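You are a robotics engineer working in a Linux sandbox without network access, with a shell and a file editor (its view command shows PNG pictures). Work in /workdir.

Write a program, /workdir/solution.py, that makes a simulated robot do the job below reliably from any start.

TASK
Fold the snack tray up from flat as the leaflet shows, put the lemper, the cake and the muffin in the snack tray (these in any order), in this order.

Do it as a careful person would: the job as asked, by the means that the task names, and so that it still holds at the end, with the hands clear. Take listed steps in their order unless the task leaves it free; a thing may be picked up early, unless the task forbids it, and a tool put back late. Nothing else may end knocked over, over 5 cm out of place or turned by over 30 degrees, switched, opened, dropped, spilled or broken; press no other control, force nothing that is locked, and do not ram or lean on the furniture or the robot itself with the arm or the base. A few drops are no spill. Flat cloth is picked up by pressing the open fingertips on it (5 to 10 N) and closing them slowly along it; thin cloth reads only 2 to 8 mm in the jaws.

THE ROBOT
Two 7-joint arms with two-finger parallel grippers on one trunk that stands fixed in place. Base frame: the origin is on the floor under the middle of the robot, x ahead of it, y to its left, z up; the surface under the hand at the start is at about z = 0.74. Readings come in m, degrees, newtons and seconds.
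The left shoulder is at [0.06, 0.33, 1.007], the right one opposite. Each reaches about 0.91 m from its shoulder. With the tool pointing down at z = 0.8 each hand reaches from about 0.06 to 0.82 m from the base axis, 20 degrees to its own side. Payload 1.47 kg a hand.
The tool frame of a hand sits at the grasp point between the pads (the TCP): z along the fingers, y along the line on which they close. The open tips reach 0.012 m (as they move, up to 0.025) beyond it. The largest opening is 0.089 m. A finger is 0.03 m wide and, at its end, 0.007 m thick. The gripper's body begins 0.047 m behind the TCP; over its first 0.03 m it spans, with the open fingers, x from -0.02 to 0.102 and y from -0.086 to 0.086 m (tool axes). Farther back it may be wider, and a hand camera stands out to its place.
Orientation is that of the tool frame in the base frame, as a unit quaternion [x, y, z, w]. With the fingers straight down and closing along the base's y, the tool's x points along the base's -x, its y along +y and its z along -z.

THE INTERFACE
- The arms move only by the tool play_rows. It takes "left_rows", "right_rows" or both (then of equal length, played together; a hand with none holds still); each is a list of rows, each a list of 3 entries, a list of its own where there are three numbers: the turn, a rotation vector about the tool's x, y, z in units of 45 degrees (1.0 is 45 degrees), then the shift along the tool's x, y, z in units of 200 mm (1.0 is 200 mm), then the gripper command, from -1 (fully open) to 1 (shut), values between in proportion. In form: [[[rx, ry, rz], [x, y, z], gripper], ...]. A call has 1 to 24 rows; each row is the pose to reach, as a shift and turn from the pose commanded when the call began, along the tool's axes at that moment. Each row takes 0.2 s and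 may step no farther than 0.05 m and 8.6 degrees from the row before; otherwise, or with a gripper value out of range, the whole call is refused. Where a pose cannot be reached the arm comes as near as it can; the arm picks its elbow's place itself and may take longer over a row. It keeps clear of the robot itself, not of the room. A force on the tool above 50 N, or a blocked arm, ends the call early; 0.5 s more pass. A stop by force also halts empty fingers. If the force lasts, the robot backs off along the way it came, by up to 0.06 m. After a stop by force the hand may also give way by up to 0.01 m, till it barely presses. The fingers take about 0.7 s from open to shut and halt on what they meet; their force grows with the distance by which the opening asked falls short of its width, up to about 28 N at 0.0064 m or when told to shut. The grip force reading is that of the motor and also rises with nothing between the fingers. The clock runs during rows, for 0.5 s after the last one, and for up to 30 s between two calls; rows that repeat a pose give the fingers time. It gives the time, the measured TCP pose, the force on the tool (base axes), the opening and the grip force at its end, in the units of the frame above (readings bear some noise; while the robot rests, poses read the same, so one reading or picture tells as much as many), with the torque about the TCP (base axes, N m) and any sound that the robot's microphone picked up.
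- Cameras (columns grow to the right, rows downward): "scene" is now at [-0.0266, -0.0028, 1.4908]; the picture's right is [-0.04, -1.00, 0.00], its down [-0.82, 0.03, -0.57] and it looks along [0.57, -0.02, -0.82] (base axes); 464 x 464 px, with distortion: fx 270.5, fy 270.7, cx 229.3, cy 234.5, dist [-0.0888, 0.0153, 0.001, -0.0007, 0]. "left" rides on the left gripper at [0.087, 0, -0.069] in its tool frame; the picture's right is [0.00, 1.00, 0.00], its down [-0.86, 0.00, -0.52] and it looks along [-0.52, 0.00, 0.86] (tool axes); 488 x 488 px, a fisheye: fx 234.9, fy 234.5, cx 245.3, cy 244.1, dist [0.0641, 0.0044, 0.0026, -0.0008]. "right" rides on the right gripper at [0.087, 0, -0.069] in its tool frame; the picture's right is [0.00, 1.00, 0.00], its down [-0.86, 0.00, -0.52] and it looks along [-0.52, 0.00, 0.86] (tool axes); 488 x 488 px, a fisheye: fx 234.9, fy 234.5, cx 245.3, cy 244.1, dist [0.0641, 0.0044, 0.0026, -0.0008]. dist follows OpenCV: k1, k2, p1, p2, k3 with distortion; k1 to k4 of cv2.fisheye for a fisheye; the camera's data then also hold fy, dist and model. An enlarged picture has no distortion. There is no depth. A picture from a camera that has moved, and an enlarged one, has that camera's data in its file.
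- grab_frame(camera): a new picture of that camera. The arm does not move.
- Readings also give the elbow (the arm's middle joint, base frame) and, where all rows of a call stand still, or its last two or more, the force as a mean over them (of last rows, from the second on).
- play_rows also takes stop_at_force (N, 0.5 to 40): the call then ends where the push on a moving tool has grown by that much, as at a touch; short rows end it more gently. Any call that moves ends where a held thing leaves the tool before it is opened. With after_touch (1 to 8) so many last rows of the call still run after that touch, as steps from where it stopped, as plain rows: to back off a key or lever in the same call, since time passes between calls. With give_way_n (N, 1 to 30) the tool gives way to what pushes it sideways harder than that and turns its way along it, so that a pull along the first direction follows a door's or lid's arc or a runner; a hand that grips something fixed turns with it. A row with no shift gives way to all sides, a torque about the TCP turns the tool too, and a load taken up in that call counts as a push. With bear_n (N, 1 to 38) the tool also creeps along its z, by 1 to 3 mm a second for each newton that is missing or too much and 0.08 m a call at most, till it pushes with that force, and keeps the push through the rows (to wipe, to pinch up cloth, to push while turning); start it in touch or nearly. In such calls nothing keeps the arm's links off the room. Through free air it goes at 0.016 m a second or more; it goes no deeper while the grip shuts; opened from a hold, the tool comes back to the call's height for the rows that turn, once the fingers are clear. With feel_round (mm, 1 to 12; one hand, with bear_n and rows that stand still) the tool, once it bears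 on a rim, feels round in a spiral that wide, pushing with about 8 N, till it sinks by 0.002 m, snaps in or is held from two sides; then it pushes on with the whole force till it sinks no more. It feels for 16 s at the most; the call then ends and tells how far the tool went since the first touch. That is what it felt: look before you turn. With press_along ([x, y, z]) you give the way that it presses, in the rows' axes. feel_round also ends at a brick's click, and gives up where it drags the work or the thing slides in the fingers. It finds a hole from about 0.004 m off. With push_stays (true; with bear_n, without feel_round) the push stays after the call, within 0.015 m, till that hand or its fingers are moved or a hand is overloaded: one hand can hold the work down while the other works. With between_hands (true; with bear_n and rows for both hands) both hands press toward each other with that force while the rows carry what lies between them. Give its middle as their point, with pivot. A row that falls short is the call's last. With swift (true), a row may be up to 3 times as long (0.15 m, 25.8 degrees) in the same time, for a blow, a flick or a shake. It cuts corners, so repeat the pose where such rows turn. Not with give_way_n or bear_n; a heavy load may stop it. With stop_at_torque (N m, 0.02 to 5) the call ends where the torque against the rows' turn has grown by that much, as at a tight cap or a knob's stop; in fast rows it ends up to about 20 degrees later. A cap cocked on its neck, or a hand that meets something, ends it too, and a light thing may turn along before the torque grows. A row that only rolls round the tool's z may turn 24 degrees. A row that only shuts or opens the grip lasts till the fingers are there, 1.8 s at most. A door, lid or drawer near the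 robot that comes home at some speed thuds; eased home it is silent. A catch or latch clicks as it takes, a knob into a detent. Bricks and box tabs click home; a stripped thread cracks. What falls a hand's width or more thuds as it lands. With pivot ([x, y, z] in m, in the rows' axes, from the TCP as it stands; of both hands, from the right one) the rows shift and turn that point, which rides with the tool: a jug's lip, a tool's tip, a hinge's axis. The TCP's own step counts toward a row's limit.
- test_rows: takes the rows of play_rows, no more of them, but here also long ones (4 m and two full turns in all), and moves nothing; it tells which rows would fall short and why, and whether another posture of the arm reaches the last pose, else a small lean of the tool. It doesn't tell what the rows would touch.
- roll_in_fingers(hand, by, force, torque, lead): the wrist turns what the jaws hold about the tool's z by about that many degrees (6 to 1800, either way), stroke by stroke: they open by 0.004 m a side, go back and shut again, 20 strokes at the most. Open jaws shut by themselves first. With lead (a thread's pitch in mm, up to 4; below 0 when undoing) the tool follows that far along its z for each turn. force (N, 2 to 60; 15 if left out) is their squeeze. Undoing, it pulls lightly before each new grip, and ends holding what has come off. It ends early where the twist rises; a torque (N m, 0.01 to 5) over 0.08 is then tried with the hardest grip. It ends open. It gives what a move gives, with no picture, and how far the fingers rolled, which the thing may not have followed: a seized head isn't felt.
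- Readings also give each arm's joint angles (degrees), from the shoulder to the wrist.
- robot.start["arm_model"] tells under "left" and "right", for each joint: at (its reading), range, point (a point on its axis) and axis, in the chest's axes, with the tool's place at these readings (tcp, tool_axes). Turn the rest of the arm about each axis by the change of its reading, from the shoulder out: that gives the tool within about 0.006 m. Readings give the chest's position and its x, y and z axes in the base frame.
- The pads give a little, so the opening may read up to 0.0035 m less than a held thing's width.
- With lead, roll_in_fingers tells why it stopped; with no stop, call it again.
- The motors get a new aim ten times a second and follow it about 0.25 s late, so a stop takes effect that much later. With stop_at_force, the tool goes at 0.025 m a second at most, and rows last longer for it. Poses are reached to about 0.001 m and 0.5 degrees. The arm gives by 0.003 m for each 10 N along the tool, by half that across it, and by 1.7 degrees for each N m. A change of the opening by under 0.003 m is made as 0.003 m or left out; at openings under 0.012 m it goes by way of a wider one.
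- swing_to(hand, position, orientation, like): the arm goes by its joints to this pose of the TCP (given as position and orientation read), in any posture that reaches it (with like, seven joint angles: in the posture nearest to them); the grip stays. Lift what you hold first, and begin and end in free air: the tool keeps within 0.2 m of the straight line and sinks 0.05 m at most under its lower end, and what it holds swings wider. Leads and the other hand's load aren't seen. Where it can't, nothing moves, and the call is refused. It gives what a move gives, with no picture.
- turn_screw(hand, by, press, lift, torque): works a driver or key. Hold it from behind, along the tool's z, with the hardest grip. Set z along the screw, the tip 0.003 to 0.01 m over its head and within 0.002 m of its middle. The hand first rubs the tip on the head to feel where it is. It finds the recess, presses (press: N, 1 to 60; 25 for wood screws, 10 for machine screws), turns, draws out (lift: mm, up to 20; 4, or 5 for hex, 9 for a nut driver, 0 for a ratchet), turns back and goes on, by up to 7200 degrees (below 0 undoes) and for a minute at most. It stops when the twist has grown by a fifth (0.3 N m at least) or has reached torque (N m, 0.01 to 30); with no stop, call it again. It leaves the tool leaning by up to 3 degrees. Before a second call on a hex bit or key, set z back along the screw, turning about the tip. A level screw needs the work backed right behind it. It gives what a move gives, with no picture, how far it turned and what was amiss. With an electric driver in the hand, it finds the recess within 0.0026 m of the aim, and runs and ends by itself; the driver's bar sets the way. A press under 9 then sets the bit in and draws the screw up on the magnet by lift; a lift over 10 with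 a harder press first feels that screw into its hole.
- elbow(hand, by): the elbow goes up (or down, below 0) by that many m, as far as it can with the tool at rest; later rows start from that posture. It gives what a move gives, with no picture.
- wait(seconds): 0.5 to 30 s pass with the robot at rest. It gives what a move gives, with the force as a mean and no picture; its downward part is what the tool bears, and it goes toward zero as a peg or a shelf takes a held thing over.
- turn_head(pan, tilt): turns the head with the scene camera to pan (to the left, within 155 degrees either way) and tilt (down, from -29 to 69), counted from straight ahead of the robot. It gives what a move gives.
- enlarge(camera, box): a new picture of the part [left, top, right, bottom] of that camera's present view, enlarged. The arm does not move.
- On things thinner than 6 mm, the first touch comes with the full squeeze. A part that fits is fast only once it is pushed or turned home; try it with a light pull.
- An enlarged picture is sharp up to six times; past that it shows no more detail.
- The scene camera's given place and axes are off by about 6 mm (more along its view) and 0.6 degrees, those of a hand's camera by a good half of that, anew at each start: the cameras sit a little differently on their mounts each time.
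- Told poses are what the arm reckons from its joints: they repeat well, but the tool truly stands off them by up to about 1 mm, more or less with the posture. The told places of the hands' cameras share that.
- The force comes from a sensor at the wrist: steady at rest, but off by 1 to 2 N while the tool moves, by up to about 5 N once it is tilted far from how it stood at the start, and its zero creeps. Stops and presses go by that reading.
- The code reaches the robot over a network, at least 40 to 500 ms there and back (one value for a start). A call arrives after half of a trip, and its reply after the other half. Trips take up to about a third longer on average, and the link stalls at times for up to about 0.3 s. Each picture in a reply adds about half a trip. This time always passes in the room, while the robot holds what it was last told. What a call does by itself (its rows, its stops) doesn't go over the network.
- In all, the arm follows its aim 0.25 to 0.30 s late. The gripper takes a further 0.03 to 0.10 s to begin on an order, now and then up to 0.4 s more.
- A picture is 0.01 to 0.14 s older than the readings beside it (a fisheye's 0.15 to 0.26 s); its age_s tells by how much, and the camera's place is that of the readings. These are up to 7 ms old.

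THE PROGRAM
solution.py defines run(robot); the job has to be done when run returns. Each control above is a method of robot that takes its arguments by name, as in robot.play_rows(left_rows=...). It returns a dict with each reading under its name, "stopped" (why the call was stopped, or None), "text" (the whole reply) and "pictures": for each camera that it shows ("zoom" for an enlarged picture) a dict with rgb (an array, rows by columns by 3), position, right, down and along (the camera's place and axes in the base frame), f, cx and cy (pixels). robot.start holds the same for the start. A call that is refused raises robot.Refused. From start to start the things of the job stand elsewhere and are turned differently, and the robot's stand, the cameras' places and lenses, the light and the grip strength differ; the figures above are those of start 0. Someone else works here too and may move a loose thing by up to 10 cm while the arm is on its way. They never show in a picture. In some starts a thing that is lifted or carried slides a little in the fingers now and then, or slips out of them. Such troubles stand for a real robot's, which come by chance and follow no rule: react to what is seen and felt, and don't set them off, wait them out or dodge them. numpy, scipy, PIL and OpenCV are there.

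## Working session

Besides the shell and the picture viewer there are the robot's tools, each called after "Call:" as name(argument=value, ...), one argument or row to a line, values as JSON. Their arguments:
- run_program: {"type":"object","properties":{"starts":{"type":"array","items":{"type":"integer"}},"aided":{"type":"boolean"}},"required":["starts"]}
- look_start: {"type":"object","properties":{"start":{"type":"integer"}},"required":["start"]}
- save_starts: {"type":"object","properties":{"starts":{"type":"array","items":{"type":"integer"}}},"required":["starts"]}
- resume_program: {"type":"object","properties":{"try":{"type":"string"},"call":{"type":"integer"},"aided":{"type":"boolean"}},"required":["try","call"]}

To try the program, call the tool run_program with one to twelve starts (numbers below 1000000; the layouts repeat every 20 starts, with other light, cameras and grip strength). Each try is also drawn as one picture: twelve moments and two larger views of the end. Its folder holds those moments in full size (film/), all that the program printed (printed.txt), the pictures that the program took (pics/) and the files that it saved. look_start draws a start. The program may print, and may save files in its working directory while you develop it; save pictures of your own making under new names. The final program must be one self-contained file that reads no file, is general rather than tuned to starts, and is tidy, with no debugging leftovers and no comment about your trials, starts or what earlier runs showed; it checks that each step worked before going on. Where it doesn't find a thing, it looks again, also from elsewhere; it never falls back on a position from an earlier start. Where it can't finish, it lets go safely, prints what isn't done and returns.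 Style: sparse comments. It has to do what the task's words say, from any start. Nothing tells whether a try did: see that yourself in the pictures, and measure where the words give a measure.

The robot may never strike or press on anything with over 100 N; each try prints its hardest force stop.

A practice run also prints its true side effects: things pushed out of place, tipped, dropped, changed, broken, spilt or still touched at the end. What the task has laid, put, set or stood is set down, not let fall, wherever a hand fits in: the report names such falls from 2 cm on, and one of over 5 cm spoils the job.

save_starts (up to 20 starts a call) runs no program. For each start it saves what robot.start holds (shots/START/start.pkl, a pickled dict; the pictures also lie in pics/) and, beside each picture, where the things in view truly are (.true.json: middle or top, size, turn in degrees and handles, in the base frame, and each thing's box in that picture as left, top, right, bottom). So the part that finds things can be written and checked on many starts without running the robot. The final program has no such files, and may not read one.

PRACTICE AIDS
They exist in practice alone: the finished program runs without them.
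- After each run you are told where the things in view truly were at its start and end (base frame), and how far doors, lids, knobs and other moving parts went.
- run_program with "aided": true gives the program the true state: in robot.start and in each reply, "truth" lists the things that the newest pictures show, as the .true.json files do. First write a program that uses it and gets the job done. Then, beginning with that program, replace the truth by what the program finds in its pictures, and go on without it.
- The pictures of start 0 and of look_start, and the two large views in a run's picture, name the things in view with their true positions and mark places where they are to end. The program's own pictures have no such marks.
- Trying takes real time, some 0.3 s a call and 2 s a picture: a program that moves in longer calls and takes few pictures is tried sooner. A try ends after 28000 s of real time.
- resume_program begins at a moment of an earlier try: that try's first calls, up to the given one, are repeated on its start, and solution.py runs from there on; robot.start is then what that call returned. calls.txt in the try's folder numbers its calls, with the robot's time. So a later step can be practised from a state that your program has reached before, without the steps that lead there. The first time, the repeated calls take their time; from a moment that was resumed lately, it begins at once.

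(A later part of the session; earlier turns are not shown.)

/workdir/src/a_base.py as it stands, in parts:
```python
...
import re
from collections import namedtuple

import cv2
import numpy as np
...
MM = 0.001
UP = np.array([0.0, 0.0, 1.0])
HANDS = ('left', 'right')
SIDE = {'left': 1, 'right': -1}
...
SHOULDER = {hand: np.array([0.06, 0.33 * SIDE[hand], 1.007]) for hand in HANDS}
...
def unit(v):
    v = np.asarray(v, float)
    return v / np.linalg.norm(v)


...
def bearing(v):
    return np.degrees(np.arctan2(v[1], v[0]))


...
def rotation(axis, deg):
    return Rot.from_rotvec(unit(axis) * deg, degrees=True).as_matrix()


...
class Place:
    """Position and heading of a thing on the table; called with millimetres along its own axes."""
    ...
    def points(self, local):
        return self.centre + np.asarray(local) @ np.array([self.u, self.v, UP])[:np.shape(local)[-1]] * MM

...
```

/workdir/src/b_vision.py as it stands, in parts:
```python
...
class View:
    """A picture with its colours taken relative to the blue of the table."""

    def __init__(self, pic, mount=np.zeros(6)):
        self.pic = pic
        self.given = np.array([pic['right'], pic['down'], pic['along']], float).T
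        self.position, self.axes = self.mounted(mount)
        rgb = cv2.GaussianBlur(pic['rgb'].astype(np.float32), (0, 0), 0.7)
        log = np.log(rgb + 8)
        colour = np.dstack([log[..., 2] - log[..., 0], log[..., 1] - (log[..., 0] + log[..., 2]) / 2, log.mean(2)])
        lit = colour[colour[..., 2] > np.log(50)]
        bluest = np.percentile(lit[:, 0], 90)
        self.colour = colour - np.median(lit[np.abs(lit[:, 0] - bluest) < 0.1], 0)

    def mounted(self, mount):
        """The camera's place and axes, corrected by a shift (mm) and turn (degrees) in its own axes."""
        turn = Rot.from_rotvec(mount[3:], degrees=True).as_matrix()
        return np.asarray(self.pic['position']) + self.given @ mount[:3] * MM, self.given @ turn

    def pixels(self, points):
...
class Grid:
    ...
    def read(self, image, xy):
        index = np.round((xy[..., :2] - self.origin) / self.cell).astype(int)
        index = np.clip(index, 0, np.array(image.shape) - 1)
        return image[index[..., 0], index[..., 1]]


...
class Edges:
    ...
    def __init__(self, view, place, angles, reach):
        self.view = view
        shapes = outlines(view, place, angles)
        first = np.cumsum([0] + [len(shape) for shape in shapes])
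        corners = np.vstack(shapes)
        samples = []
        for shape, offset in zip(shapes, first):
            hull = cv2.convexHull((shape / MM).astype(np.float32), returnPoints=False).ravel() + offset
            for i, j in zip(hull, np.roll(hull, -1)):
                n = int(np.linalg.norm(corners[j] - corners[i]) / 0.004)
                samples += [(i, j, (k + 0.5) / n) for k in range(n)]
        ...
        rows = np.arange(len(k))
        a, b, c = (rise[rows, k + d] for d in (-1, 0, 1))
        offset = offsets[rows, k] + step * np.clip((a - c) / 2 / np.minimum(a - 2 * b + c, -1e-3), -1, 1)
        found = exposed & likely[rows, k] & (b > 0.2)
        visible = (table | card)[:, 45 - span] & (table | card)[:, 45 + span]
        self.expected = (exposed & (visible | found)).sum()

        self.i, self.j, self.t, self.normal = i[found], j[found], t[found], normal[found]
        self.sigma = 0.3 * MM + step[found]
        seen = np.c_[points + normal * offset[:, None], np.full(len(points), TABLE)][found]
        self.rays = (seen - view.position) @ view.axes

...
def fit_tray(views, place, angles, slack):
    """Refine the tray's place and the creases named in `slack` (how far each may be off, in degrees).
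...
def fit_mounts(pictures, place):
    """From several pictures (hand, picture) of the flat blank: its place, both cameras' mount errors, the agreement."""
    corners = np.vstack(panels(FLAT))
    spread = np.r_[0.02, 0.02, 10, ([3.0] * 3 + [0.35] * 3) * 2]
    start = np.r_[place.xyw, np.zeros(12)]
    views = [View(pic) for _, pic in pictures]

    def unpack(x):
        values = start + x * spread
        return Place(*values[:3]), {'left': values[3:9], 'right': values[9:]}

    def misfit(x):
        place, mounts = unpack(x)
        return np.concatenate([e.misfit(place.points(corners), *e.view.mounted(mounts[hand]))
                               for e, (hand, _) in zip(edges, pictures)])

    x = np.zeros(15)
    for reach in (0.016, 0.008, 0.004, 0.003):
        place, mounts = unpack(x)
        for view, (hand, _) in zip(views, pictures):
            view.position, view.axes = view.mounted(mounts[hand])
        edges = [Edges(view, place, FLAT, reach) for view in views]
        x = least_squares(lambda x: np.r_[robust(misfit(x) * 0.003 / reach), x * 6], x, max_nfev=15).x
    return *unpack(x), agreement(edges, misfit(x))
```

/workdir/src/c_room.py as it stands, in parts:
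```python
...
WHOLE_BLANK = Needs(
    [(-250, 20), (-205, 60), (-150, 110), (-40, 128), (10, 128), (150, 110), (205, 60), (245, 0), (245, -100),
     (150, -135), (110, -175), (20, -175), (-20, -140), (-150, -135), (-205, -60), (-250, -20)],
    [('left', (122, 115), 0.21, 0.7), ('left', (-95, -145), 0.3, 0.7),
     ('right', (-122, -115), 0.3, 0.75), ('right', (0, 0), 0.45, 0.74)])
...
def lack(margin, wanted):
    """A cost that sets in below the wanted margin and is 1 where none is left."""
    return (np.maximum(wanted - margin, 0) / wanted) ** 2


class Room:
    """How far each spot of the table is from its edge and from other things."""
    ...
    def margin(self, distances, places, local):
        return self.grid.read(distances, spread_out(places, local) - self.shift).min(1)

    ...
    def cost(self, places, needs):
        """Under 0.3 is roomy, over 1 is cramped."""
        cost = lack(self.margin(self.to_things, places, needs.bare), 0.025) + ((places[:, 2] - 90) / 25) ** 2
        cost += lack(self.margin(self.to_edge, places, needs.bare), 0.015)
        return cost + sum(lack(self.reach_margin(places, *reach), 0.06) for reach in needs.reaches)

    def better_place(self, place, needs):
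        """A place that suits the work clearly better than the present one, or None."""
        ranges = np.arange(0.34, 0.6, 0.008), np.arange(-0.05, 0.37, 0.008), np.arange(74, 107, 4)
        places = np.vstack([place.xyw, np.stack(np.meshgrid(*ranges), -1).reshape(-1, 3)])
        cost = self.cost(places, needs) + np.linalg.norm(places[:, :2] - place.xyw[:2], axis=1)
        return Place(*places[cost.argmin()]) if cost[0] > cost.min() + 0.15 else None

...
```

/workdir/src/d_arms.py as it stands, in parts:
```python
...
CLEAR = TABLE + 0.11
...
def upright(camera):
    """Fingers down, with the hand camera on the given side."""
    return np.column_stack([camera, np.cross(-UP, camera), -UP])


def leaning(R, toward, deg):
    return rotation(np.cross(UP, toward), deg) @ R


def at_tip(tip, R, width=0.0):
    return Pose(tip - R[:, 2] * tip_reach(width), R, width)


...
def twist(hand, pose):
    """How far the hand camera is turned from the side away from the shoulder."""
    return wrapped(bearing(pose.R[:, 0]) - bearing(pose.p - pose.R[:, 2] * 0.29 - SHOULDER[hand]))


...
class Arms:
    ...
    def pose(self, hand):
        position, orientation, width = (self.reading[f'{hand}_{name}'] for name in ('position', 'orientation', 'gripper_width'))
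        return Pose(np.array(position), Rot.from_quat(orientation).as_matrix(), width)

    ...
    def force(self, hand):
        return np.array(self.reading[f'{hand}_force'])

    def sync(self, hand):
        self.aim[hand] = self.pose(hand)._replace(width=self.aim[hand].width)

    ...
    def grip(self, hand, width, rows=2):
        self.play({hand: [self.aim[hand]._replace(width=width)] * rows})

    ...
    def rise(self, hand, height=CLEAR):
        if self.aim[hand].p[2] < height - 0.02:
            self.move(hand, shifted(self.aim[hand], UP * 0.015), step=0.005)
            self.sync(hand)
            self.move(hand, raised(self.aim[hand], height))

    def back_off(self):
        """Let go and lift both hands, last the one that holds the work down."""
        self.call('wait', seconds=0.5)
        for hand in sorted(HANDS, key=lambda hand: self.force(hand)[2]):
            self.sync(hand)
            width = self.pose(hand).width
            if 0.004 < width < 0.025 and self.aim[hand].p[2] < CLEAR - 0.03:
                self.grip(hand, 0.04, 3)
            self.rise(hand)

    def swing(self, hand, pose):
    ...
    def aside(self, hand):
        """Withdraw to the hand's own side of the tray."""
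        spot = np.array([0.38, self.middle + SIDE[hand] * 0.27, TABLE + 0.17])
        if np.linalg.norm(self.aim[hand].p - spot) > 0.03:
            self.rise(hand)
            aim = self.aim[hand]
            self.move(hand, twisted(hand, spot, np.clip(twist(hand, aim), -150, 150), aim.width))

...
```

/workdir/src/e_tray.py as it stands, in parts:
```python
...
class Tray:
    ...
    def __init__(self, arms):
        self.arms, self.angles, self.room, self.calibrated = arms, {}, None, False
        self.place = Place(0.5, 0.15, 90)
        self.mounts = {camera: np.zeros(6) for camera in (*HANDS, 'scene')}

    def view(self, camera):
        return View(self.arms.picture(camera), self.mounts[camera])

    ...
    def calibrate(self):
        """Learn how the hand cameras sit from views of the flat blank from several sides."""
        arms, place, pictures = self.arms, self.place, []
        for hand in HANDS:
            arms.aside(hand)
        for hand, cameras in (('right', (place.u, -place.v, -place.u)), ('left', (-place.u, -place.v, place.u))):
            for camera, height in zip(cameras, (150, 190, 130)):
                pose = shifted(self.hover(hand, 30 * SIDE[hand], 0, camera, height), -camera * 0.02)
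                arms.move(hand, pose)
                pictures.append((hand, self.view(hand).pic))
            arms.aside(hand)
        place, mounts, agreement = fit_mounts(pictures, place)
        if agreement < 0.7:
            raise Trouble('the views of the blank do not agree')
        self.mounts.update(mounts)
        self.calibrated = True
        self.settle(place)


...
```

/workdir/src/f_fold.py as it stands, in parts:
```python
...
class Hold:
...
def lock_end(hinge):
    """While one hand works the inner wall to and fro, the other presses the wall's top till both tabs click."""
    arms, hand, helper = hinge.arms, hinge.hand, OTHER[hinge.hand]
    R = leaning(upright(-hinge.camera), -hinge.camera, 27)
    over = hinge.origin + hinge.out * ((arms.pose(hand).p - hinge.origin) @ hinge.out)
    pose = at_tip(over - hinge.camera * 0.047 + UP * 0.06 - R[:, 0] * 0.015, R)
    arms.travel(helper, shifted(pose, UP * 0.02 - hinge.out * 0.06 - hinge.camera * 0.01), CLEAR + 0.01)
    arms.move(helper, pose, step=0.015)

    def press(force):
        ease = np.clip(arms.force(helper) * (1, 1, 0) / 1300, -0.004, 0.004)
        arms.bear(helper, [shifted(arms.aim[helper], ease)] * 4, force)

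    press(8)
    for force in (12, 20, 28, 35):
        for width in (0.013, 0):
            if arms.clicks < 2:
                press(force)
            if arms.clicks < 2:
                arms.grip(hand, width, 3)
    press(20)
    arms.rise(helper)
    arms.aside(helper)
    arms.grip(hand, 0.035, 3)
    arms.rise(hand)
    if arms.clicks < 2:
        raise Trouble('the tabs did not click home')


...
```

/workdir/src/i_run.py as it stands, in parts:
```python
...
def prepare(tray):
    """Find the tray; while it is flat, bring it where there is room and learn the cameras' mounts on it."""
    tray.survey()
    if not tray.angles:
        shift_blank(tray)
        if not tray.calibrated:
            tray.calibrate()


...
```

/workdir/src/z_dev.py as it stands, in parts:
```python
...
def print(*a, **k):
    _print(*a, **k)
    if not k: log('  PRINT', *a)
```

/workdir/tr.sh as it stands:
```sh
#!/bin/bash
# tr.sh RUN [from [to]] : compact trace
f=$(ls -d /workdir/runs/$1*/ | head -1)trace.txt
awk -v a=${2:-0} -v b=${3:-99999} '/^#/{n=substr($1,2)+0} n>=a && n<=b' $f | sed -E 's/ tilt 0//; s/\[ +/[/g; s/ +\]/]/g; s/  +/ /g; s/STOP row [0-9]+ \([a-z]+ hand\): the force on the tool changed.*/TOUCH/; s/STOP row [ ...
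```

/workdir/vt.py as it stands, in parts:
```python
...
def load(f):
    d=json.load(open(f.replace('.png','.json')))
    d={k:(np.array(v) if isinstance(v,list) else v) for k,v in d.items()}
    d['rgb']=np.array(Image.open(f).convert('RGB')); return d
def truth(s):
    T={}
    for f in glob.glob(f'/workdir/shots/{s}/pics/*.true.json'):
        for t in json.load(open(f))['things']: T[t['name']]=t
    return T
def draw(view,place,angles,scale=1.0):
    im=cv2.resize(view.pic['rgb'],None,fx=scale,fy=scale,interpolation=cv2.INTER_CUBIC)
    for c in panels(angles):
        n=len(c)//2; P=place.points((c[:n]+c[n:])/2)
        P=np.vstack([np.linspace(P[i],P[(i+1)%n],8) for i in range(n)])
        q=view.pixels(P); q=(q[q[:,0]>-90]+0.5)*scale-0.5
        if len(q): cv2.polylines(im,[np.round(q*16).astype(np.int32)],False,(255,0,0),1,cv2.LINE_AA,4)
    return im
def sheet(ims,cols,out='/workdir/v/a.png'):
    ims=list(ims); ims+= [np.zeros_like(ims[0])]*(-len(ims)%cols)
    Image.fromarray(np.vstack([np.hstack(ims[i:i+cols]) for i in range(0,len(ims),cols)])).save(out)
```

View /workdir/v/a.png

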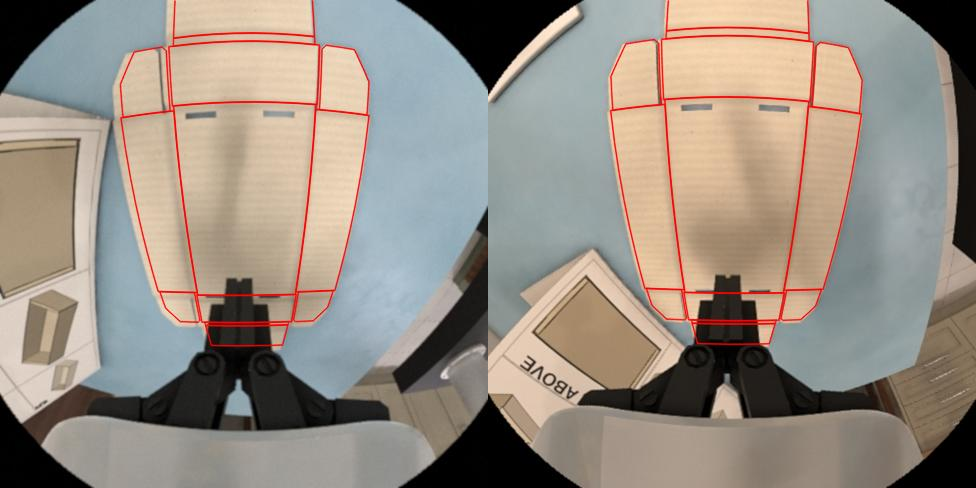

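```bash
cd /workdir && ./tr.sh 052_start5 177 219 | grep "^#" | sed -E 's/work.<lambda>.//; s/work.//; s/ L 74.74 0.0.0//; s/W [0-9\/]+ //; s/ q\[[^]]*\]//' | cut -c1-200; for r in 047 048; do ./tr.sh $r | grep -E "end.lift_edge |end.roll_end " | sed -E 's/ q\[[^]]*\]//; s/\|.* R /R /' | cut -c1-200| head -5; done; ls runs/052_start5/film
```

```text
#177 345.2 end.lift_edge.travel R [-193. -2.1 15.9] w29.9 F[0.2,-0.6,0.3] | [0.433 0.259 84.] R 75/76 0/0/0
#178 347.2 end.lift_edge.land.lower R [-192. -2. 2.8] w29.9 F[0.0,-0.7,0.2] | [0.433 0.259 84.] R 75/76 0/0/0 TOUCH
#179 349.6 end.lift_edge R [-183.4 -3.2 2.4] w31.2 F[-2.7,-7.5,3.3] | [0.433 0.259 84.] R 75/76 0/0/0
#180 351.1 end.lift_edge.bear R [-183.3 -3.2 2.4] w31.2 F[-2.7,-7.4,3.1] | [0.433 0.259 84.] R 75/76 0/0/0
#181 352.7 end.lift_edge.bear R [-183.4 -3.2 4.7] w31.2 F[1.0,-7.3,0.1] | [0.433 0.259 84.] R 75/76 1/1/1
#182 354.4 end.lift_edge.bear R [-182.8 -3.4 8.8] w31.2 F[-1.6,-8.5,0.5] | [0.433 0.259 84.] R 75/76 1/3/3
#183 356.0 end.lift_edge.bear R [-181.3 -3.5 16.5] w31.2 F[-0.6,-8.3,1.0] | [0.433 0.259 84.] R 75/76 2/6/6
#184 357.7 end.lift_edge.bear R [-178.2 -3.3 25.9] w31.2 F[-0.4,-8.0,1.8] | [0.433 0.259 84.] R 75/76 2/12/11
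#185 359.3 end.lift_edge.bear R [-172. -3.4 34.9] w31.2 F[-0.7,-7.0,2.4] | [0.433 0.259 84.] R 75/76 0/22/16
#186 360.9 end.lift_edge.bear R [-164.8 -3.4 41.7] w31.2 F[-1.8,-7.4,4.9] | [0.433 0.259 84.] R 75/76 0/29/22
#187 363.9 end.lift_edge R [-193.9 -2.3 32.1] w29.9 F[0.0,-0.7,0.1] | [0.433 0.259 84.] R 75/76 0/10/6
#188 365.2 end.roll_end R [-218. -3.1 29.2] w0.0 F[0.0,-1.1,0.1] | [0.433 0.259 84.] R 75/76 0/10/6
#189 366.4 end.roll_end R [-213.4 -3. 6.4] w0.0 F[0.0,-1.0,-0.1] | [0.433 0.259 84.] R 75/76 0/10/6
#190 370.1 end.roll_end R [-84.7 -0.8 84.6] w0.0 F[0.4,-1.6,1.1] | [0.433 0.259 84.] R 89/89 86/23/15
#191 371.5 end.roll_end R [-92.3 4.7 77.2] w27.9 F[-0.6,-1.7,1.2] | [0.433 0.259 84.] R 90/90 90/24/16
#192 373.1 end.roll_end R [-100.1 13.9 64.3] w56.1 F[0.8,-1.2,2.7] | [0.433 0.259 84.] R 90/90 90/36/20
#193 374.6 end.roll_end R [-97.1 23.3 56.1] w56.1 F[1.3,-1.4,2.6] | [0.433 0.259 84.] R 90/90 90/51/19
#194 375.8 end.roll_end R [-95.7 28.8 50.] w56.1 F[2.2,-1.4,3.0] | [0.433 0.259 84.] R 90/90 90/62/20
#195 377.4 end.roll_end R [-86.5 30.6 42.6] w31.9 F[0.1,-1.4,3.7] | [0.433 0.259 84.] R 90/90 90/75/33
#196 380.1 end.roll_end R [-84. 30.4 7.] w31.9 F[-0.2,0.4,1.8] | [0.433 0.259 84.] R 90/90 90/93/59
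#197 382.0 end.roll_end.close_on_wall R [-95. 28.9 9.2] w14.1 F[0.1,-0.3,-0.1] | [0.433 0.259 84.] R 90/90 90/70/108 LEFT
#198 383.0 end.roll_end.close_on_wall R [-95.1 29.2 9.5] w9.2 F[1.2,2.3,1.7] | [0.433 0.259 84.] R 90/90 90/71/109
#199 384.5 end.release.slide.bear L [45.5 0.2 7.6] w0.0 F[-9.2,0.0,27.7] | [0.433 0.259 84.] R 90/90 90/71/109
#200 385.7 end.release.rise L [45.1 0.4 11.3] w0.0 F[0.0,-0.1,-0.6] | [0.433 0.259 85.] R 90/90 90/71/109
#201 386.8 end.release.rise L [45.4 0.8 88.2] w0.0 F[0.1,0.1,-1.1] | [0.433 0.259 85.] R 90/90 90/71/109
#202 389.4 end.lock_end.travel.turn_for.aside L [262.5 75.6 145.] w0.0 F[-0.1,-0.1,-0.6] | [0.433 0.259 85.] R 90/90 90/71/109
#203 392.3 end.lock_end.travel.turn_for.swing L [264.7 76. 145.2] w0.0 F[0.1,0.2,-0.8] | [0.433 0.258 85.] R 90/90 90/71/109
#204 395.1 end.lock_end.travel L [-35.9 -41.8 88.1] w0.0 F[0.1,0.2,-0.7] | [0.433 0.258 85.] R 90/90 90/71/109
#205 396.8 end.lock_end L [-96. -31.3 68.] w0.0 F[0.2,-0.1,-0.4] | [0.433 0.258 85.] R 90/90 90/72/109
#206 398.2 end.lock_end.press.bear L [-96.2 -31.6 58.6] w0.0 F[-3.2,1.2,10.2] | [0.433 0.258 85.] R 90/90 90/72/108
#207 399.7 end.lock_end.press.bear L [-96.2 -31.5 58.3] w0.0 F[-0.2,0.3,11.6] | [0.433 0.258 85.] R 90/90 90/72/108
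#208 400.9 end.lock_end.grip R [-94.6 30.9 8.] w13.2 F[0.2,-0.5,-0.2] | [0.433 0.258 85.] R 90/90 90/82/97 HEARD click,click
#209 402.4 end.lock_end.press.bear L [-96.4 -31.5 57.4] w0.0 F[-3.2,2.3,21.1] | [0.433 0.258 85.] R 90/90 89/82/97
#210 403.6 end.lock_end.rise L [-94.7 -29.4 62.6] w0.0 F[0.0,0.3,-0.2] | [0.432 0.258 85.] R 90/90 89/82/97
#211 404.4 end.lock_end.rise L [-94.7 -29.4 88.9] w0.0 F[-0.3,0.2,-0.6] | [0.432 0.258 85.] R 90/90 89/82/97
#212 407.1 end.lock_end.aside L [265.7 75.6 146.3] w0.0 F[0.2,0.0,-0.3] | [0.432 0.257 85.] R 90/90 89/82/97
#213 408.5 end.lock_end.grip R [-93.5 30. 8.5] w35.2 F[0.2,-0.4,0.2] | [0.432 0.257 85.] R 90/90 89/82/97
#214 409.8 end.lock_end.rise R [-93.7 30. 23.7] w35.2 F[0.1,-0.5,0.1] | [0.432 0.257 85.] R 90/90 89/82/97
#215 411.6 end.lock_end.rise R [-92.8 30.9 84.4] w35.2 F[0.0,-0.2,0.3] | [0.432 0.257 85.] R 90/90 89/82/97
#216 412.7 end.look.travel R [-58. -0.7 105.2] w35.2 F[0.2,-0.4,0.1] | [0.432 0.257 85.] R 90/90 89/82/97
#219 415.8 last_end.slide_tray.survey L [255. 95.1 255.5] w0.0 F[-0.5,0.3,-0.5] | [0.432 0.257 85.] R 90/90 89/82/97
#130 343.4 end.lift_edge R [-183.2 -1.9 2.8] w31.2 F[-2.8,-6.9,3.1] R 79/73 1/0/-0
#138 357.8 end.lift_edge R [-196.2 0.4 32.3] w30.0 F[0.1,0.5,-0.3] R 79/73 0/7/6
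#139 359.1 end.roll_end R [-220.8 -1.1 29.9] w0.0 F[0.1,0.4,-0.3] R 79/73 0/7/6
#140 360.4 end.roll_end R [-216.3 -0.9 6.9] w0.0 F[0.1,0.4,-0.3] R 79/73 0/7/6
#141 364.0 end.roll_end R [-87.5 0.2 84.6] w0.0 F[-0.5,-0.2,0.6] R 89/89 86/18/16
00_0s.png
01_50s.png
02_85s.png
03_142s.png
04_233s.png
05_323s.png
06_479s.png
07_593s.png
08_604s.png
09_618s.png
10_629s.png
11_644s.png
```

```bash
cd /workdir && ./tr.sh 052_start1 96 116 | grep -v FIT | sed -E 's/work.<lambda>.//; s/work.//; s/ L 0\/0 0\/0\/0 R 0\/0 0\/0\/-?0//g' | cut -c1-290; ./tr.sh 052_start5 58 78 | grep "^#" | sed -E 's/work.<lambda>.//; s/work.//; s/ L -?[0-9]+\/0 0\/0\/0 R.*//g' | cut -c1-200; python3 -c "
import pickle; s=pickle.load(open('shots/1/start.pkl','rb')); print([ (j['range']) for j in s['arm_model']['right']['joints']] if 'joints' in s['arm_model']['right'] else s['arm_model']['right'])"
```

```text
#98 210.3 wall.lift_edge.travel R [-16.4 93.3 16.6] w34.9 F[0.2,-0.5,-0.1] q[80,48,-8,78,-1,53,174] | [0.36 0.29 80.] W 0/0
#99 212.7 wall.lift_edge.land.lower R [-15.5 93.4 2.6] w34.9 F[-0.2,-0.9,0.5] q[82,50,-12,78,3,52,172] | [0.36 0.29 80.] W 0/0 TOUCH
#100 215.3 wall.lift_edge R [-16.2 85.6 2.6] w35.5 F[-4.8,-2.7,2.5] q[82,50,-12,78,3,52,172] | [0.36 0.29 80.] W 0/0
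#101 217.1 wall.lift_edge.bear R [-16.2 85.2 2.7] w36.8 F[-9.9,-0.6,1.2] q[81,50,-12,78,3,52,171] | [0.36 0.29 80.] W 0/0
#102 219.1 wall.lift_edge.bear R [-16.2 84.3 3.] w37.8 F[-15.5,0.8,1.0] q[81,50,-12,79,3,51,171] | [0.36 0.29 80.] W 0/0
#103 221.0 wall.lift_edge.bear R [-16.3 84. 6.3] w37.8 F[-14.7,5.1,-0.6] q[82,49,-12,79,3,52,172] | [0.36 0.29 80.] W 4/0
#104 223.0 wall.lift_edge.bear R [-16.2 83.6 8.7] w37.8 F[-15.4,1.5,-1.0] q[82,49,-12,79,3,52,172] | [0.36 0.29 80.] W 7/0
#105 225.0 wall.lift_edge.bear R [-14.7 83. 12.7] w38.1 F[-15.9,3.7,-1.5] q[82,49,-12,78,3,53,171] | [0.36 0.29 81.] W 12/0
#106 227.0 wall.lift_edge.bear R [-15. 82.1 16.3] w38.1 F[-16.1,1.8,-1.1] q[82,49,-12,78,3,53,172] | [0.36 0.29 81.] W 16/0
#107 229.5 wall.lift_edge.bear R [-14.9 78.8 25.] w38.1 F[-16.2,0.8,1.8] q[83,48,-14,79,1,53,173] | [0.36 0.29 81.] W 26/0
#108 231.5 wall.lift_edge.bear R [-14.9 73.1 35.] w37.8 F[-15.5,1.6,6.1] q[84,47,-15,79,0,53,174] | [0.36 0.29 81.] W 39/0
#109 233.5 wall.lift_edge.bear R [-15.2 63.9 44.4] w37.1 F[-13.3,0.6,9.9] q[85,46,-16,79,-2,54,175] | [0.36 0.29 81.] W 55/0
#110 236.7 wall.lift_edge R [-18.8 81.5 31.4] w34.9 F[-0.2,-1.4,-0.4] q[92,49,-24,80,4,54,174] | [0.36 0.29 81.] W 25/0 SHORT arm can: row 11 (row 11: the arm would meet the other arm; short by 0.004 m and 0.0 degrees)
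 PRINT Trouble with the near wall: the right arm fell short.
#112 239.5 back_off.rise R [-19.6 80.7 36.4] w34.9 F[-0.1,-1.1,-0.4] q[91,48,-22,80,2,54,175] | [0.36 0.29 81.] W 25/0 SHORT arm can: row 2 (row 2: the arm would meet the other arm; short by 0.005 m and 0.0 degrees)
 PRINT Trouble with the near wall: the right arm fell short.
#114 242.0 back_off.rise R [-19.5 80.8 36.4] w34.9 F[-0.1,-1.2,-0.4] q[91,48,-22,80,2,54,175] | [0.36 0.29 81.] W 25/0 SHORT arm can: row 1 (row 1: the arm would meet the other arm; short by 0.005 m and 0.0 degrees)
 PRINT Trouble with the near wall: the right arm fell short.
#116 244.6 back_off.rise R [-19.5 80.8 36.4] w34.9 F[0.0,-1.3,-0.3] q[91,48,-22,80,2,54,175] | [0.36 0.29 81.] W 25/0 SHORT arm can: row 1 (row 1: the arm would meet the other arm; short by 0.005 m and 0.0 degrees)
 PRINT The hands could not withdraw: the right arm fell short.
 PRINT Not done: the near wall,the far wall,the left ears,the right ears,the right end,the left end,the snacks.
#58 95.3 wall.lift_edge.travel R [-15.1 93.1 15.9] w34.8 F[0.2,-0.3,0.0] q[61,44,8,86,-16,49,172] | [0.428 0.254 84.] W 0/0
#59 97.2 wall.lift_edge.land.lower R [-14.6 92.7 3.] w34.8 F[0.1,-0.6,-0.1] q[63,45,5,86,-14,48,171] | [0.427 0.254 84.] W 0/0
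#60 99.5 wall.lift_edge R [-14.3 85.6 2.8] w36.1 F[-4.9,0.2,0.5] q[62,46,5,84,-13,49,170] | [0.427 0.254 84.] W 0/0
#61 100.9 wall.lift_edge.bear R [-14.3 84.9 2.8] w36.7 F[-11.1,-3.7,3.5] q[62,46,5,84,-13,49,169] | [0.427 0.254 84.] W 0/0
#62 102.5 wall.lift_edge.bear R [-14.5 84.4 3.1] w37.6 F[-15.2,1.7,1.4] q[62,46,5,85,-13,48,170] | [0.427 0.254 84.] W 0/0
#63 104.2 wall.lift_edge.bear R [-14.3 84.2 5.] w38.1 F[-16.2,1.9,-0.4] q[62,46,5,85,-13,48,170] | [0.427 0.254 84.] W 2/0
#64 105.8 wall.lift_edge.bear R [-14.6 84.9 9.2] w38.1 F[-15.5,2.4,-0.8] q[62,46,5,84,-13,49,170] | [0.428 0.254 84.] W 7/0
#65 108.0 wall.lift_edge.bear R [-14.5 84.2 12.] w38.1 F[-15.8,1.6,-1.1] q[62,45,5,84,-13,49,170] | [0.428 0.254 84.] W 10/0
#66 109.7 wall.lift_edge.bear R [-14.8 83.3 15.1] w38.1 F[-16.8,1.1,-1.6] q[62,45,5,84,-13,50,169] | [0.428 0.254 84.] W 14/0
#67 111.3 wall.lift_edge.bear R [-14.5 80.2 24.2] w38.1 F[-16.1,0.9,1.1] q[64,44,4,85,-14,49,171] | [0.428 0.254 84.] W 25/0
#68 113.0 wall.lift_edge.bear R [-14.6 74.7 33.9] w38.1 F[-16.4,-2.1,5.9] q[64,43,2,85,-16,50,172] | [0.428 0.254 84.] W 38/0
#69 114.6 wall.lift_edge.bear R [-14.5 65. 44.5] w37.2 F[-13.0,2.3,9.4] q[65,42,1,86,-17,49,173] | [0.428 0.254 84.] W 54/0
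#70 117.6 wall.lift_edge R [-21.5 87.2 27.4] w35.2 F[0.2,-1.3,-0.7] q[77,42,-10,89,-10,46,172] | [0.428 0.254 84.] W 24/0
#71 118.9 wall R [-64.7 123. 38.8] w0.0 F[0.4,-1.1,-0.5] q[96,34,-27,106,-8,39,175] | [0.428 0.254 84.] W 24/0
#72 120.3 wall R [-64.7 119.1 8.2] w0.0 F[0.3,-0.6,-0.4] q[100,40,-32,106,-1,36,171] | [0.428 0.254 84.] W 24/0
#73 125.7 wall R [-62.4 30. 26.8] w0.0 F[-7.8,-3.3,8.0] q[82,42,-28,93,16,46,147] | [0.428 0.254 84.] W 141/0
#74 127.3 wall.bear R [-62.4 26.6 21.8] w0.0 F[-9.6,-6.6,13.7] q[82,43,-27,92,16,46,146] | [0.428 0.254 84.] W 149/0
#75 128.9 wall.bear R [-62.3 22.6 14.5] w0.0 F[-12.9,-11.8,21.9] q[81,44,-27,92,16,45,146] | [0.428 0.254 84.] W 161/0
#76 130.6 wall.bear R [-62.3 22.5 14.1] w0.0 F[-14.5,-14.7,28.2] q[81,44,-27,92,16,45,146] | [0.428 0.254 84.] W 162/0
#77 133.8 wall R [-66.1 82.4 62.7] w0.0 F[0.4,-0.9,-0.4] q[97,36,-35,102,7,44,158] | [0.428 0.254 84.] W 92/0
#78 135.6 wall.look.travel R [-79.9 18.7 88.4] w0.0 F[-0.1,-0.4,0.3] q[78,37,-28,89,19,59,140] | [0.428 0.254 84.] W 92/0
{'at': [-21.34, 9.62, 43.58, 106.84, -7.2, 66.17, -155.26], 'range': [[-175.0, 175.0], [-116.0, 118.0], [-175.0, 175.0], [-3.0, 181.0], [-175.0, 175.0], [-95.0, 178.0], [-175.0, 175.0]], 'point': [[0.06, -0.33, 0.0], [0.06, -0.33, 0.0], [0.1056, -0.3478, 0.2889], [0.1537, -0.3278, 0.2825], [0.4707, -0.1924, 0.2154], [0.4707, -0.1924, 0.2154], [0.54, -0.1604, 0.1186]], 'axis': [[0.0, 0.0, 1.0], [0.364, 0.9314, 0.0], [0.1557, -0.0608, 0.9859], [-0.3694, 0.9221, 0.1152], [0.8318, 0.3834, -0.4015], [-0.4184, 0.9083, 0.0005], [0.0023, 0.0016, -1.0]], 'slides': [False, False, False, False, False, False, False], 'tcp': [0.5403, -0.1602, -0.0312], 'tool_axes': [[-1.0, 0.0001, -0.0023], [0.0001, 1.0, 0.0016], [0.0023, 0.0016, -1.0]]}
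```

```bash
cd /workdir && for r in 048 052_start5; do ./tr.sh $r | grep -E "end.(lift_edge |roll_end )" | grep " R \[" | sed -E 's/ w[0-9.]+ F\[[^]]*\]//; s/ W .*//; s/work.<lambda>.//' | cut -c1-200| head -6; done; ./tr.sh 047 | grep -E "wall " | grep " R \[" | sed -E 's/ w[0-9.]+ F\[[^]]*\]//; s/ W .*//' | head -4; ./tr.sh 052_start5 | grep -E "(ears|__init__.bear) " | sed -E 's/ w[0-9.]+ F\[[^]]*\]//; s/ W .*//; s/work.<lambda>.//'
```

```text
#130 343.4 end.lift_edge R [-183.2 -1.9 2.8] q[34,19,4,132,7,24,-136] | [0.466 0.153 78.]
#138 357.8 end.lift_edge R [-196.2 0.4 32.3] q[32,13,6,134,8,27,-139] | [0.467 0.156 78.]
#139 359.1 end.roll_end R [-220.8 -1.1 29.9] q[18,10,17,143,40,18,-171] | [0.467 0.156 78.]
#140 360.4 end.roll_end R [-216.3 -0.9 6.9] q[18,14,18,142,43,14,-174] | [0.467 0.156 78.]
#141 364.0 end.roll_end R [-87.5 0.2 84.6] q[30,16,13,123,18,26,-141] | [0.467 0.156 78.]
#142 365.3 end.roll_end R [-95.5 5.2 77.3] q[30,16,13,125,18,25,-141] | [0.467 0.156 78.]
#179 349.6 work.end.lift_edge R [-183.4 -3.2 2.4] q[42,28,6,117,3,30,-130] | [0.433 0.259 84.]
#187 363.9 work.end.lift_edge R [-193.9 -2.3 32.1] q[39,22,8,121,3,31,-132] | [0.433 0.259 84.]
#188 365.2 work.end.roll_end R [-218. -3.1 29.2] q[22,18,22,133,25,16,-156] | [0.433 0.259 84.]
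#189 366.4 work.end.roll_end R [-213.4 -3. 6.4] q[23,23,22,132,25,13,-156] | [0.433 0.259 84.]
#190 370.1 work.end.roll_end R [-84.7 -0.8 84.6] q[40,26,13,109,12,29,-134] | [0.433 0.259 84.]
#191 371.5 work.end.roll_end R [-92.3 4.7 77.2] q[40,26,13,111,11,28,-133] | [0.433 0.259 84.]
#52 86.7 work.wall.__init__.bear L [3.7 -16.2 3.1] q[-12,14,10,140,43,38,-44] | [0.428 0.254 84.]
#89 162.4 work.wall.__init__.bear R [-5.3 15.1 3.2] q[58,43,0,98,43,18,-156] | [0.431 0.258 84.]
#127 240.8 work.ears.__init__.bear R [-41.7 -2.6 8.] q[54,40,1,101,28,21,125] | [0.432 0.259 84.]
#134 255.2 work.ears L [81.5 30. 12.6] q[-12,1,10,153,0,26,83] | [0.432 0.258 84.]
#135 257.6 work.ears L [132.5 28. 70.9] q[-15,-7,5,149,1,38,74] | [0.432 0.258 84.]
#137 265.5 work.ears L [82.3 -28.8 12.9] q[-9,10,8,142,-3,29,86] | [0.432 0.258 84.]
#138 267.9 work.ears L [133.4 -25.6 70.5] q[-13,2,5,139,0,39,77] | [0.432 0.258 84.]
#149 287.7 work.ears.__init__.bear L [47.4 0.5 7.7] q[-11,10,5,143,35,37,49] | [0.432 0.258 84.]
#156 301.2 work.ears R [-80.4 28.1 12.3] q[62,41,-7,91,6,48,148] | [0.432 0.259 84.]
#157 303.7 work.ears R [-131.4 24.2 70.2] q[61,28,-8,102,5,50,146] | [0.432 0.259 84.]
#159 311.6 work.ears R [-79. -30.7 12.5] q[58,47,-8,81,8,53,143] | [0.432 0.259 84.]
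#160 314.0 work.ears R [-130.2 -28.6 70.5] q[58,33,-10,94,7,54,141] | [0.432 0.259 84.]
#170 330.7 work.end.__init__.bear L [44.9 0.2 7.7] q[-10,10,4,143,35,37,49] | [0.433 0.259 84.]
#250 480.6 work.last_end.end.__init__.bear R [-43.7 -0.7 4.2] q[40,33,12,109,-3,32,142] | [0.412 0.175 90.]
```

```bash
cd /workdir && cat > kin.py <<'E'
exec(open('vt.py').read()); exec(open('src/d_arms.py').read())
S=pickle.load(open('shots/1/start.pkl','rb')); CH=np.array([0,0,1.0068])
def fk(hand,q):
    m=S['arm_model'][hand]; R=np.eye(3); t=np.zeros(3); pts=[]
    for a,p,q0,qq in zip(m['axis'],m['point'],m['at'],q):
        pts.append(R@np.array(p)+t+CH)
        r=rotation(a,qq-q0); t=R@(np.array(p)-r@np.array(p))+t; R=R@r
    return R@np.array(m['tcp'])+t+CH, R@np.array(m['tool_axes']).T, pts
def swivel(hand,pts):
    s,e,w=pts[0],pts[3],pts[5]; a=unit(w-s); side=unit(np.cross(UP,a)); up=np.cross(a,side)
    return np.degrees(np.arctan2((e-s)@side,(e-s)@up))   # + : elbow to the left
def ik(hand,pose,sw):
    q0=np.array([-SIDE[hand]*bearing(pose.p-SHOULDER[hand]),20,0,115,0,40,SIDE[hand]*twist(hand,pose)])
    def f(q,s):
        p,R,pts=fk(hand,q); return np.r_[(p-pose.p)*10,Rot.from_matrix(R.T@pose.R).as_rotvec(),(swivel(hand,pts)-s)/60]
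    q=q0
    for s in (sw/2,sw): q=least_squares(f,q,args=(s,),max_nfev=15).x
    return q
if __name__=='__main__':
    for q in ([18,14,18,142,43,14,-174],[34,19,4,132,7,24,-136],[96,34,-27,106,-8,39,175],[58,43,0,98,43,18,-156],[82,49,-12,79,3,52,172]):
        p,R,pts=fk('right',q); print(p,R[:,2].round(2),round(swivel('right',pts)),pts[3])
    def poses(P):
        return {'nearhook':at_tip(P(-15,95,3),leaning(upright(-P.u),P.v,7)),'nearknk':at_tip(P(-65,122,10),leaning(upright(-P.u),P.v,20)),
          'farhold':at_tip(P(-5,15,3),leaning(upright(P.v),-P.u,27)),'endhook':at_tip(P(-190,0,3),leaning(upright(P.v),-P.u,7)),'endknk':at_tip(P(-215,0,7),leaning(upright(P.v),-P.u,20)),
          'ear':at_tip(P(-122,115,12),upright(-P.u))}
    for xyw in ((0.43,0.27,100),(0.45,0.2,95),(0.45,0.1,90),(0.52,0.1,85),(0.52,0.2,90),(0.4,0.1,95)):
        print(xyw)
        for n,ps in poses(Place(*xyw)).items():
            print('  ',n,round(twist('right',ps)),[int(ik('right',ps,sw)[6]) for sw in (-30,-15,0,15,30)])
E
time python3 kin.py
```

```text
[ 0.4208 -0.0628  0.7707] [ 0.06  0.33 -0.94] -4 [ 0.1685 -0.2778  1.279 ]
[ 0.4309 -0.0308  0.7661] [ 0.03  0.11 -0.99] -1 [ 0.1781 -0.246   1.2668]
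[0.293  0.2053 0.8034] [ 0.34 -0.03 -0.94] 15 [ 0.0626 -0.1261  1.2236]
[0.415  0.2432 0.7654] [ 0.05  0.47 -0.88] 0 [ 0.1863 -0.128   1.1853]
[0.2675 0.2888 0.7718] [ 0.11 -0.02 -0.99] 9 [ 0.1063 -0.0792  1.1603]
(0.43, 0.27, 100)
   nearhook -147 [172, 163, 151, 138, 127]
   nearknk -153 [194, 188, 176, 156, 134]
   farhold 140 [-130, -151, -167, -176, -180]
   endhook 148 [-123, -137, -153, -168, -178]
   endknk 156 [-139, -161, -181, -192, -199]
   ear -139 [166, 154, 138, 123, 111]
(0.45, 0.2, 95)
   nearhook -148 [177, 167, 153, 137, 124]
   nearknk -154 [200, 194, 182, 159, 133]
   farhold 140 [-127, -155, -174, -183, -187]
   endhook 149 [-121, -136, -156, -172, -183]
   endknk 158 [-138, -164, -186, -198, -204]
   ear -139 [169, 156, 139, 121, 108]
(0.45, 0.1, 90)
   nearhook -148 [184, 173, 156, 135, 119]
   nearknk -156 [206, 201, 190, 163, 129]
   farhold 143 [-122, -166, -187, -195, -197]
   endhook 153 [-120, -137, -162, -181, -192]
   endknk 165 [-141, -173, -196, -208, -213]
   ear -138 [173, 159, 138, 117, 103]
(0.52, 0.1, 85)
   nearhook -148 [180, 169, 154, 136, 122]
   nearknk -155 [202, 196, 185, 160, 131]
   farhold 142 [-126, -159, -179, -188, -191]
   endhook 150 [-121, -137, -158, -176, -186]
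   endknk 161 [-139, -168, -190, -202, -208]
   ear -139 [170, 157, 138, 119, 106]
(0.52, 0.2, 90)
   nearhook -148 [173, 164, 152, 139, 128]
   nearknk -154 [195, 189, 177, 158, 136]
   farhold 139 [-129, -150, -167, -176, -180]
   endhook 147 [-122, -136, -153, -167, -178]
   endknk 156 [-137, -161, -181, -192, -198]
   ear -140 [167, 155, 139, 124, 112]
(0.4, 0.1, 95)
   nearhook -148 [186, 175, 156, 132, 115]
   nearknk -156 [208, 204, 193, 165, 126]
   farhold 145 [-121, -173, -193, -200, -202]
   endhook 156 [-121, -140, -166, -185, -196]
   endknk 169 [-145, -177, -201, -212, -217]
   ear -137 [173, 158, 136, 114, 100]
real	0m4.655s
user	0m4.649s
sys	0m0.075s
```

```bash
cd /workdir && ./tr.sh 052_start5 291 322 | grep "^#" | sed -E 's/work.<lambda>.//; s/work.//; s/last_end.//; s/ R 90.*9[0-9]//; s/W [0-9\/]+ //; s/ q\[[^]]*\]//' | cut -c1-220 | tail -18; cat > ed.py <<'E'
def sub(f,a,b,n=1):
    f='/workdir/src/'+f; s=open(f).read(); assert a in s,(f,a); open(f,'w').write(s.replace(a,b,n))
E
python3 - <<'E'
from ed import sub
b='b_vision.py'
sub(b,'''    """A picture with its colours taken relative to the blue of the table."""

    def __init__(self, pic, mount=np.zeros(6)):
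        self.pic = pic
        self.given = np.array([pic['right'], pic['down'], pic['along']], float).T
        self.position, self.axes = self.mounted(mount)
''','''    """A picture with its colours taken relative to the blue of the table. Without a known mount it is trusted less."""

    def __init__(self, pic, mount=None):
        self.pic, self.doubt = pic, 2 * MM * (mount is None)
        self.given = np.array([pic['right'], pic['down'], pic['along']], float).T
        self.position, self.axes = self.mounted(np.zeros(6) if mount is None else mount)
''')
sub(b,"        self.view = view\n","        self.view, reach = view, reach + 2 * view.doubt\n")
sub(b,"self.sigma = 0.3 * MM + step[found]","self.sigma = 0.3 * MM + step[found] + view.doubt")
sub(b,"views = [View(pic) for _, pic in pictures]","views = [View(pic, np.zeros(6)) for _, pic in pictures]")
e='e_tray.py'
sub(e,"self.arms, self.angles, self.room, self.calibrated = arms, {}, None, False","self.arms, self.angles, self.mounts, self.room = arms, {}, {}, None")
sub(e,"        self.mounts = {camera: np.zeros(6) for camera in (*HANDS, 'scene')}\n","")
sub(e,"self.mounts[camera])","self.mounts.get(camera))")
sub(e,"        self.calibrated = True\n","")
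sub('i_run.py',"if not tray.calibrated:","if not tray.mounts:")
c='c_room.py'
sub(c,'''        """Under 0.3 is roomy, over 1 is cramped."""
        cost = lack(self.margin(self.to_things, places, needs.bare), 0.025) + ((places[:, 2] - 90) / 25) ** 2
''','''        """Under 0.3 is roomy, over 1 is cramped. One heading keeps the right wrist clear of both its limits."""
        best_heading = bearing((places[:, :2] - SHOULDER['right'][:2]).T) + 43
        cost = lack(self.margin(self.to_things, places, needs.bare), 0.025) + ((places[:, 2] - best_heading) / 20) ** 2
''')
sub(c,"np.arange(74, 107, 4)","np.arange(75, 115, 3)")
d='d_arms.py'
sub(d,'''        for hand in sorted(HANDS, key=lambda hand: self.force(hand)[2]):
            self.sync(hand)
            width = self.pose(hand).width
            if 0.004 < width < 0.025 and self.aim[hand].p[2] < CLEAR - 0.03:
                self.grip(hand, 0.04, 3)
            self.rise(hand)
''','''        order = sorted(HANDS, key=lambda hand: self.force(hand)[2])
        for hand in order + order[:1]:
            if self.pose(hand).p[2] < CLEAR + 0.03:
                self.sync(hand)
                if 0.002 < self.pose(hand).width < 0.025 and self.aim[hand].p[2] < CLEAR - 0.03:
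                    self.grip(hand, 0.04, 3)
                with suppress(Trouble):
                    self.aside(hand)
''')
sub('a_base.py',"from collections import namedtuple\n","from collections import namedtuple\nfrom contextlib import suppress\n")
f='f_fold.py'
sub(f,'''    press(20)
    arms.rise(helper)
    arms.aside(helper)
    arms.grip(hand, 0.035, 3)
    arms.rise(hand)
''','''    press(20)
    arms.grip(hand, 0.035, 3)
    arms.aside(hand)
    arms.aside(helper)
''')
E
cat > t.py <<'E'
exec(open('vt.py').read())
ims=[]
for s in range(20):
    fs=sorted(glob.glob(f'runs/05*_start{s}/pics/007_scene.png')) or [f'shots/{s}/pics/000_scene.png']
    T=truth(s)['snack tray']; v=View(load(fs[0])); P=Place(*T['centre'][:2],T['yaw']%180)
    P,_,ag=fit_tray([v],P,{}, {}); room=Room(v,P,{}); g=room.better_place(P,WHOLE_BLANK) or P
    print(s,fs[0][:8],P.xyw.round(3),round(ag,2),'->',g.xyw.round(3),room.cost(np.array([P.xyw,g.xyw]),WHOLE_BLANK).round(2))
    if s in (1,19,5,2,14,10):
        im=draw(v,g,{},2.0); q=(v.pixels(g.points(np.c_[WHOLE_BLANK.bare,0*WHOLE_BLANK.bare[:,0]]))*2).astype(int)
        for p in q: cv2.circle(im,tuple(p),1,(0,255,0),-1)
        ims.append(im[280:680,150:750])
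sheet(ims,3)
E
python3 t.py
```

```text
#298 564.8 end.lock_end.press.bear R [99.9 30.7 52.4] w0.0 F[-1.4,-3.5,35.6] | [0.418 0.173 93.] L 72/87 3/9/8
#299 566.2 end.lock_end.grip L [95.9 -30.8 7.5] w12.8 F[0.0,0.2,-0.4] | [0.418 0.173 93.] tilt 2 L 72/81 3/9/8
#300 567.7 end.lock_end.press.bear R [99.9 31. 52.4] w0.0 F[-0.8,-1.6,35.0] | [0.418 0.173 93.] L 72/80 3/9/8
#301 569.1 end.lock_end.grip L [95.8 -30.6 8.] w2.9 F[0.1,0.6,-0.4] | [0.418 0.173 93.] L 72/87 3/9/8
#302 570.5 end.lock_end.press.bear R [96.3 30.1 52.7] w0.0 F[3.1,3.1,21.0] | [0.418 0.173 93.] L 87/87 4/9/8
#303 571.8 end.lock_end.rise R [89.5 32. 53.1] w0.0 F[2.6,0.5,5.8] | [0.418 0.173 93.] L 120/87 4/9/8
#304 572.8 end.lock_end.rise R [88.2 34.6 76.6] w0.0 F[0.5,-1.3,-0.2] | [0.419 0.173 93.] L 74/86 4/9/8 SHORT arm can: row 1 (row 1: the arm would meet the other arm; short by 0.006 m and 0.0 degrees)
#306 575.1 back_off.rise L [106.1 -31.6 22.9] w2.9 F[0.2,0.2,-1.0] | [0.458 0.161 114.] tilt 1 L 74/65 4/9/8
#307 576.2 back_off.rise L [106.1 -31. 84.8] w2.9 F[0.1,0.2,-3.0] | [0.458 0.161 114.] tilt 4 L 74/65 -6/9/8
#308 577.9 prepare.survey.aside L [114.8 -38. 146.2] w2.9 F[-0.3,-0.2,-0.8] | [0.482 0.381 166.] tilt 3 L 74/42 -9/9/8
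#309 579.4 prepare.survey L [113.8 -36.5 256.3] w2.9 F[0.5,0.0,-0.4] | [0.47 0.473 175.] tilt 2 L 74/46 -9/9/8
#310 581.7 prepare.survey.swing L [112.5 -36.6 255.2] w2.9 F[0.4,0.3,-0.6] | [0.354 0.402 105.] tilt 2 L 74/48 -9/9/8
#311 584.3 prepare.survey.aside R [-486.5 104.4 145.3] w0.0 F[0.1,-0.3,0.7] | [0.354 0.402 105.] tilt 2 L 74/48 -9/9/8
#312 588.2 prepare.survey R [-891.8 232.4 254.4] w0.0 F[0.0,-0.7,0.3] | [0.354 0.402 105.] tilt 2 L 74/48 -9/9/8
#313 590.5 prepare.survey.swing R [-891.9 232.5 255.7] w0.0 F[0.2,-0.1,0.3] | [0.354 0.402 105.] tilt 2 L 74/48 -9/9/8
#314 591.6 prepare.survey | [0.354 0.402 105.] tilt 2 L 74/48 -9/9/8
#317 594.5 prepare.survey | [0.354 0.402 105.] tilt 2 L 74/48 -9/9/8
#320 597.5 prepare.survey | [0.354 0.402 105.] tilt 2 L 74/48 -9/9/8
0 shots/0/ [  0.471   0.062 112.493] 1.0 -> [ 0.412  0.078 93.   ] [4. 0.]
1 runs/052 [  0.438   0.278 104.29 ] 0.99 -> [ 0.38   0.286 93.   ] [7.13 1.56]
2 shots/2/ [ 0.447  0.275 96.11 ] 0.99 -> [ 0.412  0.286 90.   ] [5.77 0.85]
3 shots/3/ [  0.448   0.152 117.675] 1.0 -> [ 0.452  0.214 96.   ] [3.97 0.01]
4 shots/4/ [  0.557   0.201 109.337] 0.95 -> [ 0.484  0.198 96.   ] [9.09 0.01]
5 runs/052 [ 0.478  0.255 66.834] 0.93 -> [ 0.436  0.246 93.   ] [13.36  0.25]
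6 shots/6/ [ 0.464  0.253 28.862] 0.97 -> [ 0.428  0.246 90.   ] [15.11  0.36]
7 shots/7/ [ 0.457  0.1   76.319] 0.98 -> [ 0.436  0.102 93.   ] [2.82 0.  ]
8 shots/8/ [ 0.384  0.133 58.251] 0.93 -> [ 0.38   0.286 87.   ] [12.05  1.47]
9 shots/9/ [  0.591   0.297 131.269] 0.74 -> [ 0.468  0.214 96.   ] [28.15  0.  ]
10 runs/052 [  0.628   0.082 100.697] 0.76 -> [ 0.492  0.142 90.   ] [12.75  0.  ]
11 shots/11 [ 0.481  0.213 33.294] 0.94 -> [ 0.476  0.206 96.   ] [20.99  0.  ]
12 shots/12 [ 0.385  0.134 39.188] 0.94 -> [ 0.436  0.198 96.   ] [13.05  0.14]
13 shots/13 [ 0.472  0.128 75.171] 0.99 -> [ 0.452  0.182 96.   ] [1.99 0.  ]
14 shots/14 [ 0.463  0.303 90.841] 0.98 -> [ 0.428  0.262 93.   ] [2.03 0.4 ]
15 shots/15 [ 0.477  0.289 94.902] 1.0 -> [ 0.452  0.238 96.   ] [3.56 0.05]
16 shots/16 [ 0.473  0.263 84.184] 0.99 -> [ 0.444  0.23  96.   ] [3.03 0.06]
17 shots/17 [  0.396   0.209 106.301] 0.99 -> [ 0.436  0.23  96.   ] [1.66 0.15]
18 shots/18 [ 0.442  0.111 94.062] 0.99 -> [ 0.428  0.126 93.   ] [0.7  0.02]
19 shots/19 [  0.475   0.257 119.543] 0.97 -> [ 0.444  0.302 84.   ] [5.46 2.55]
```

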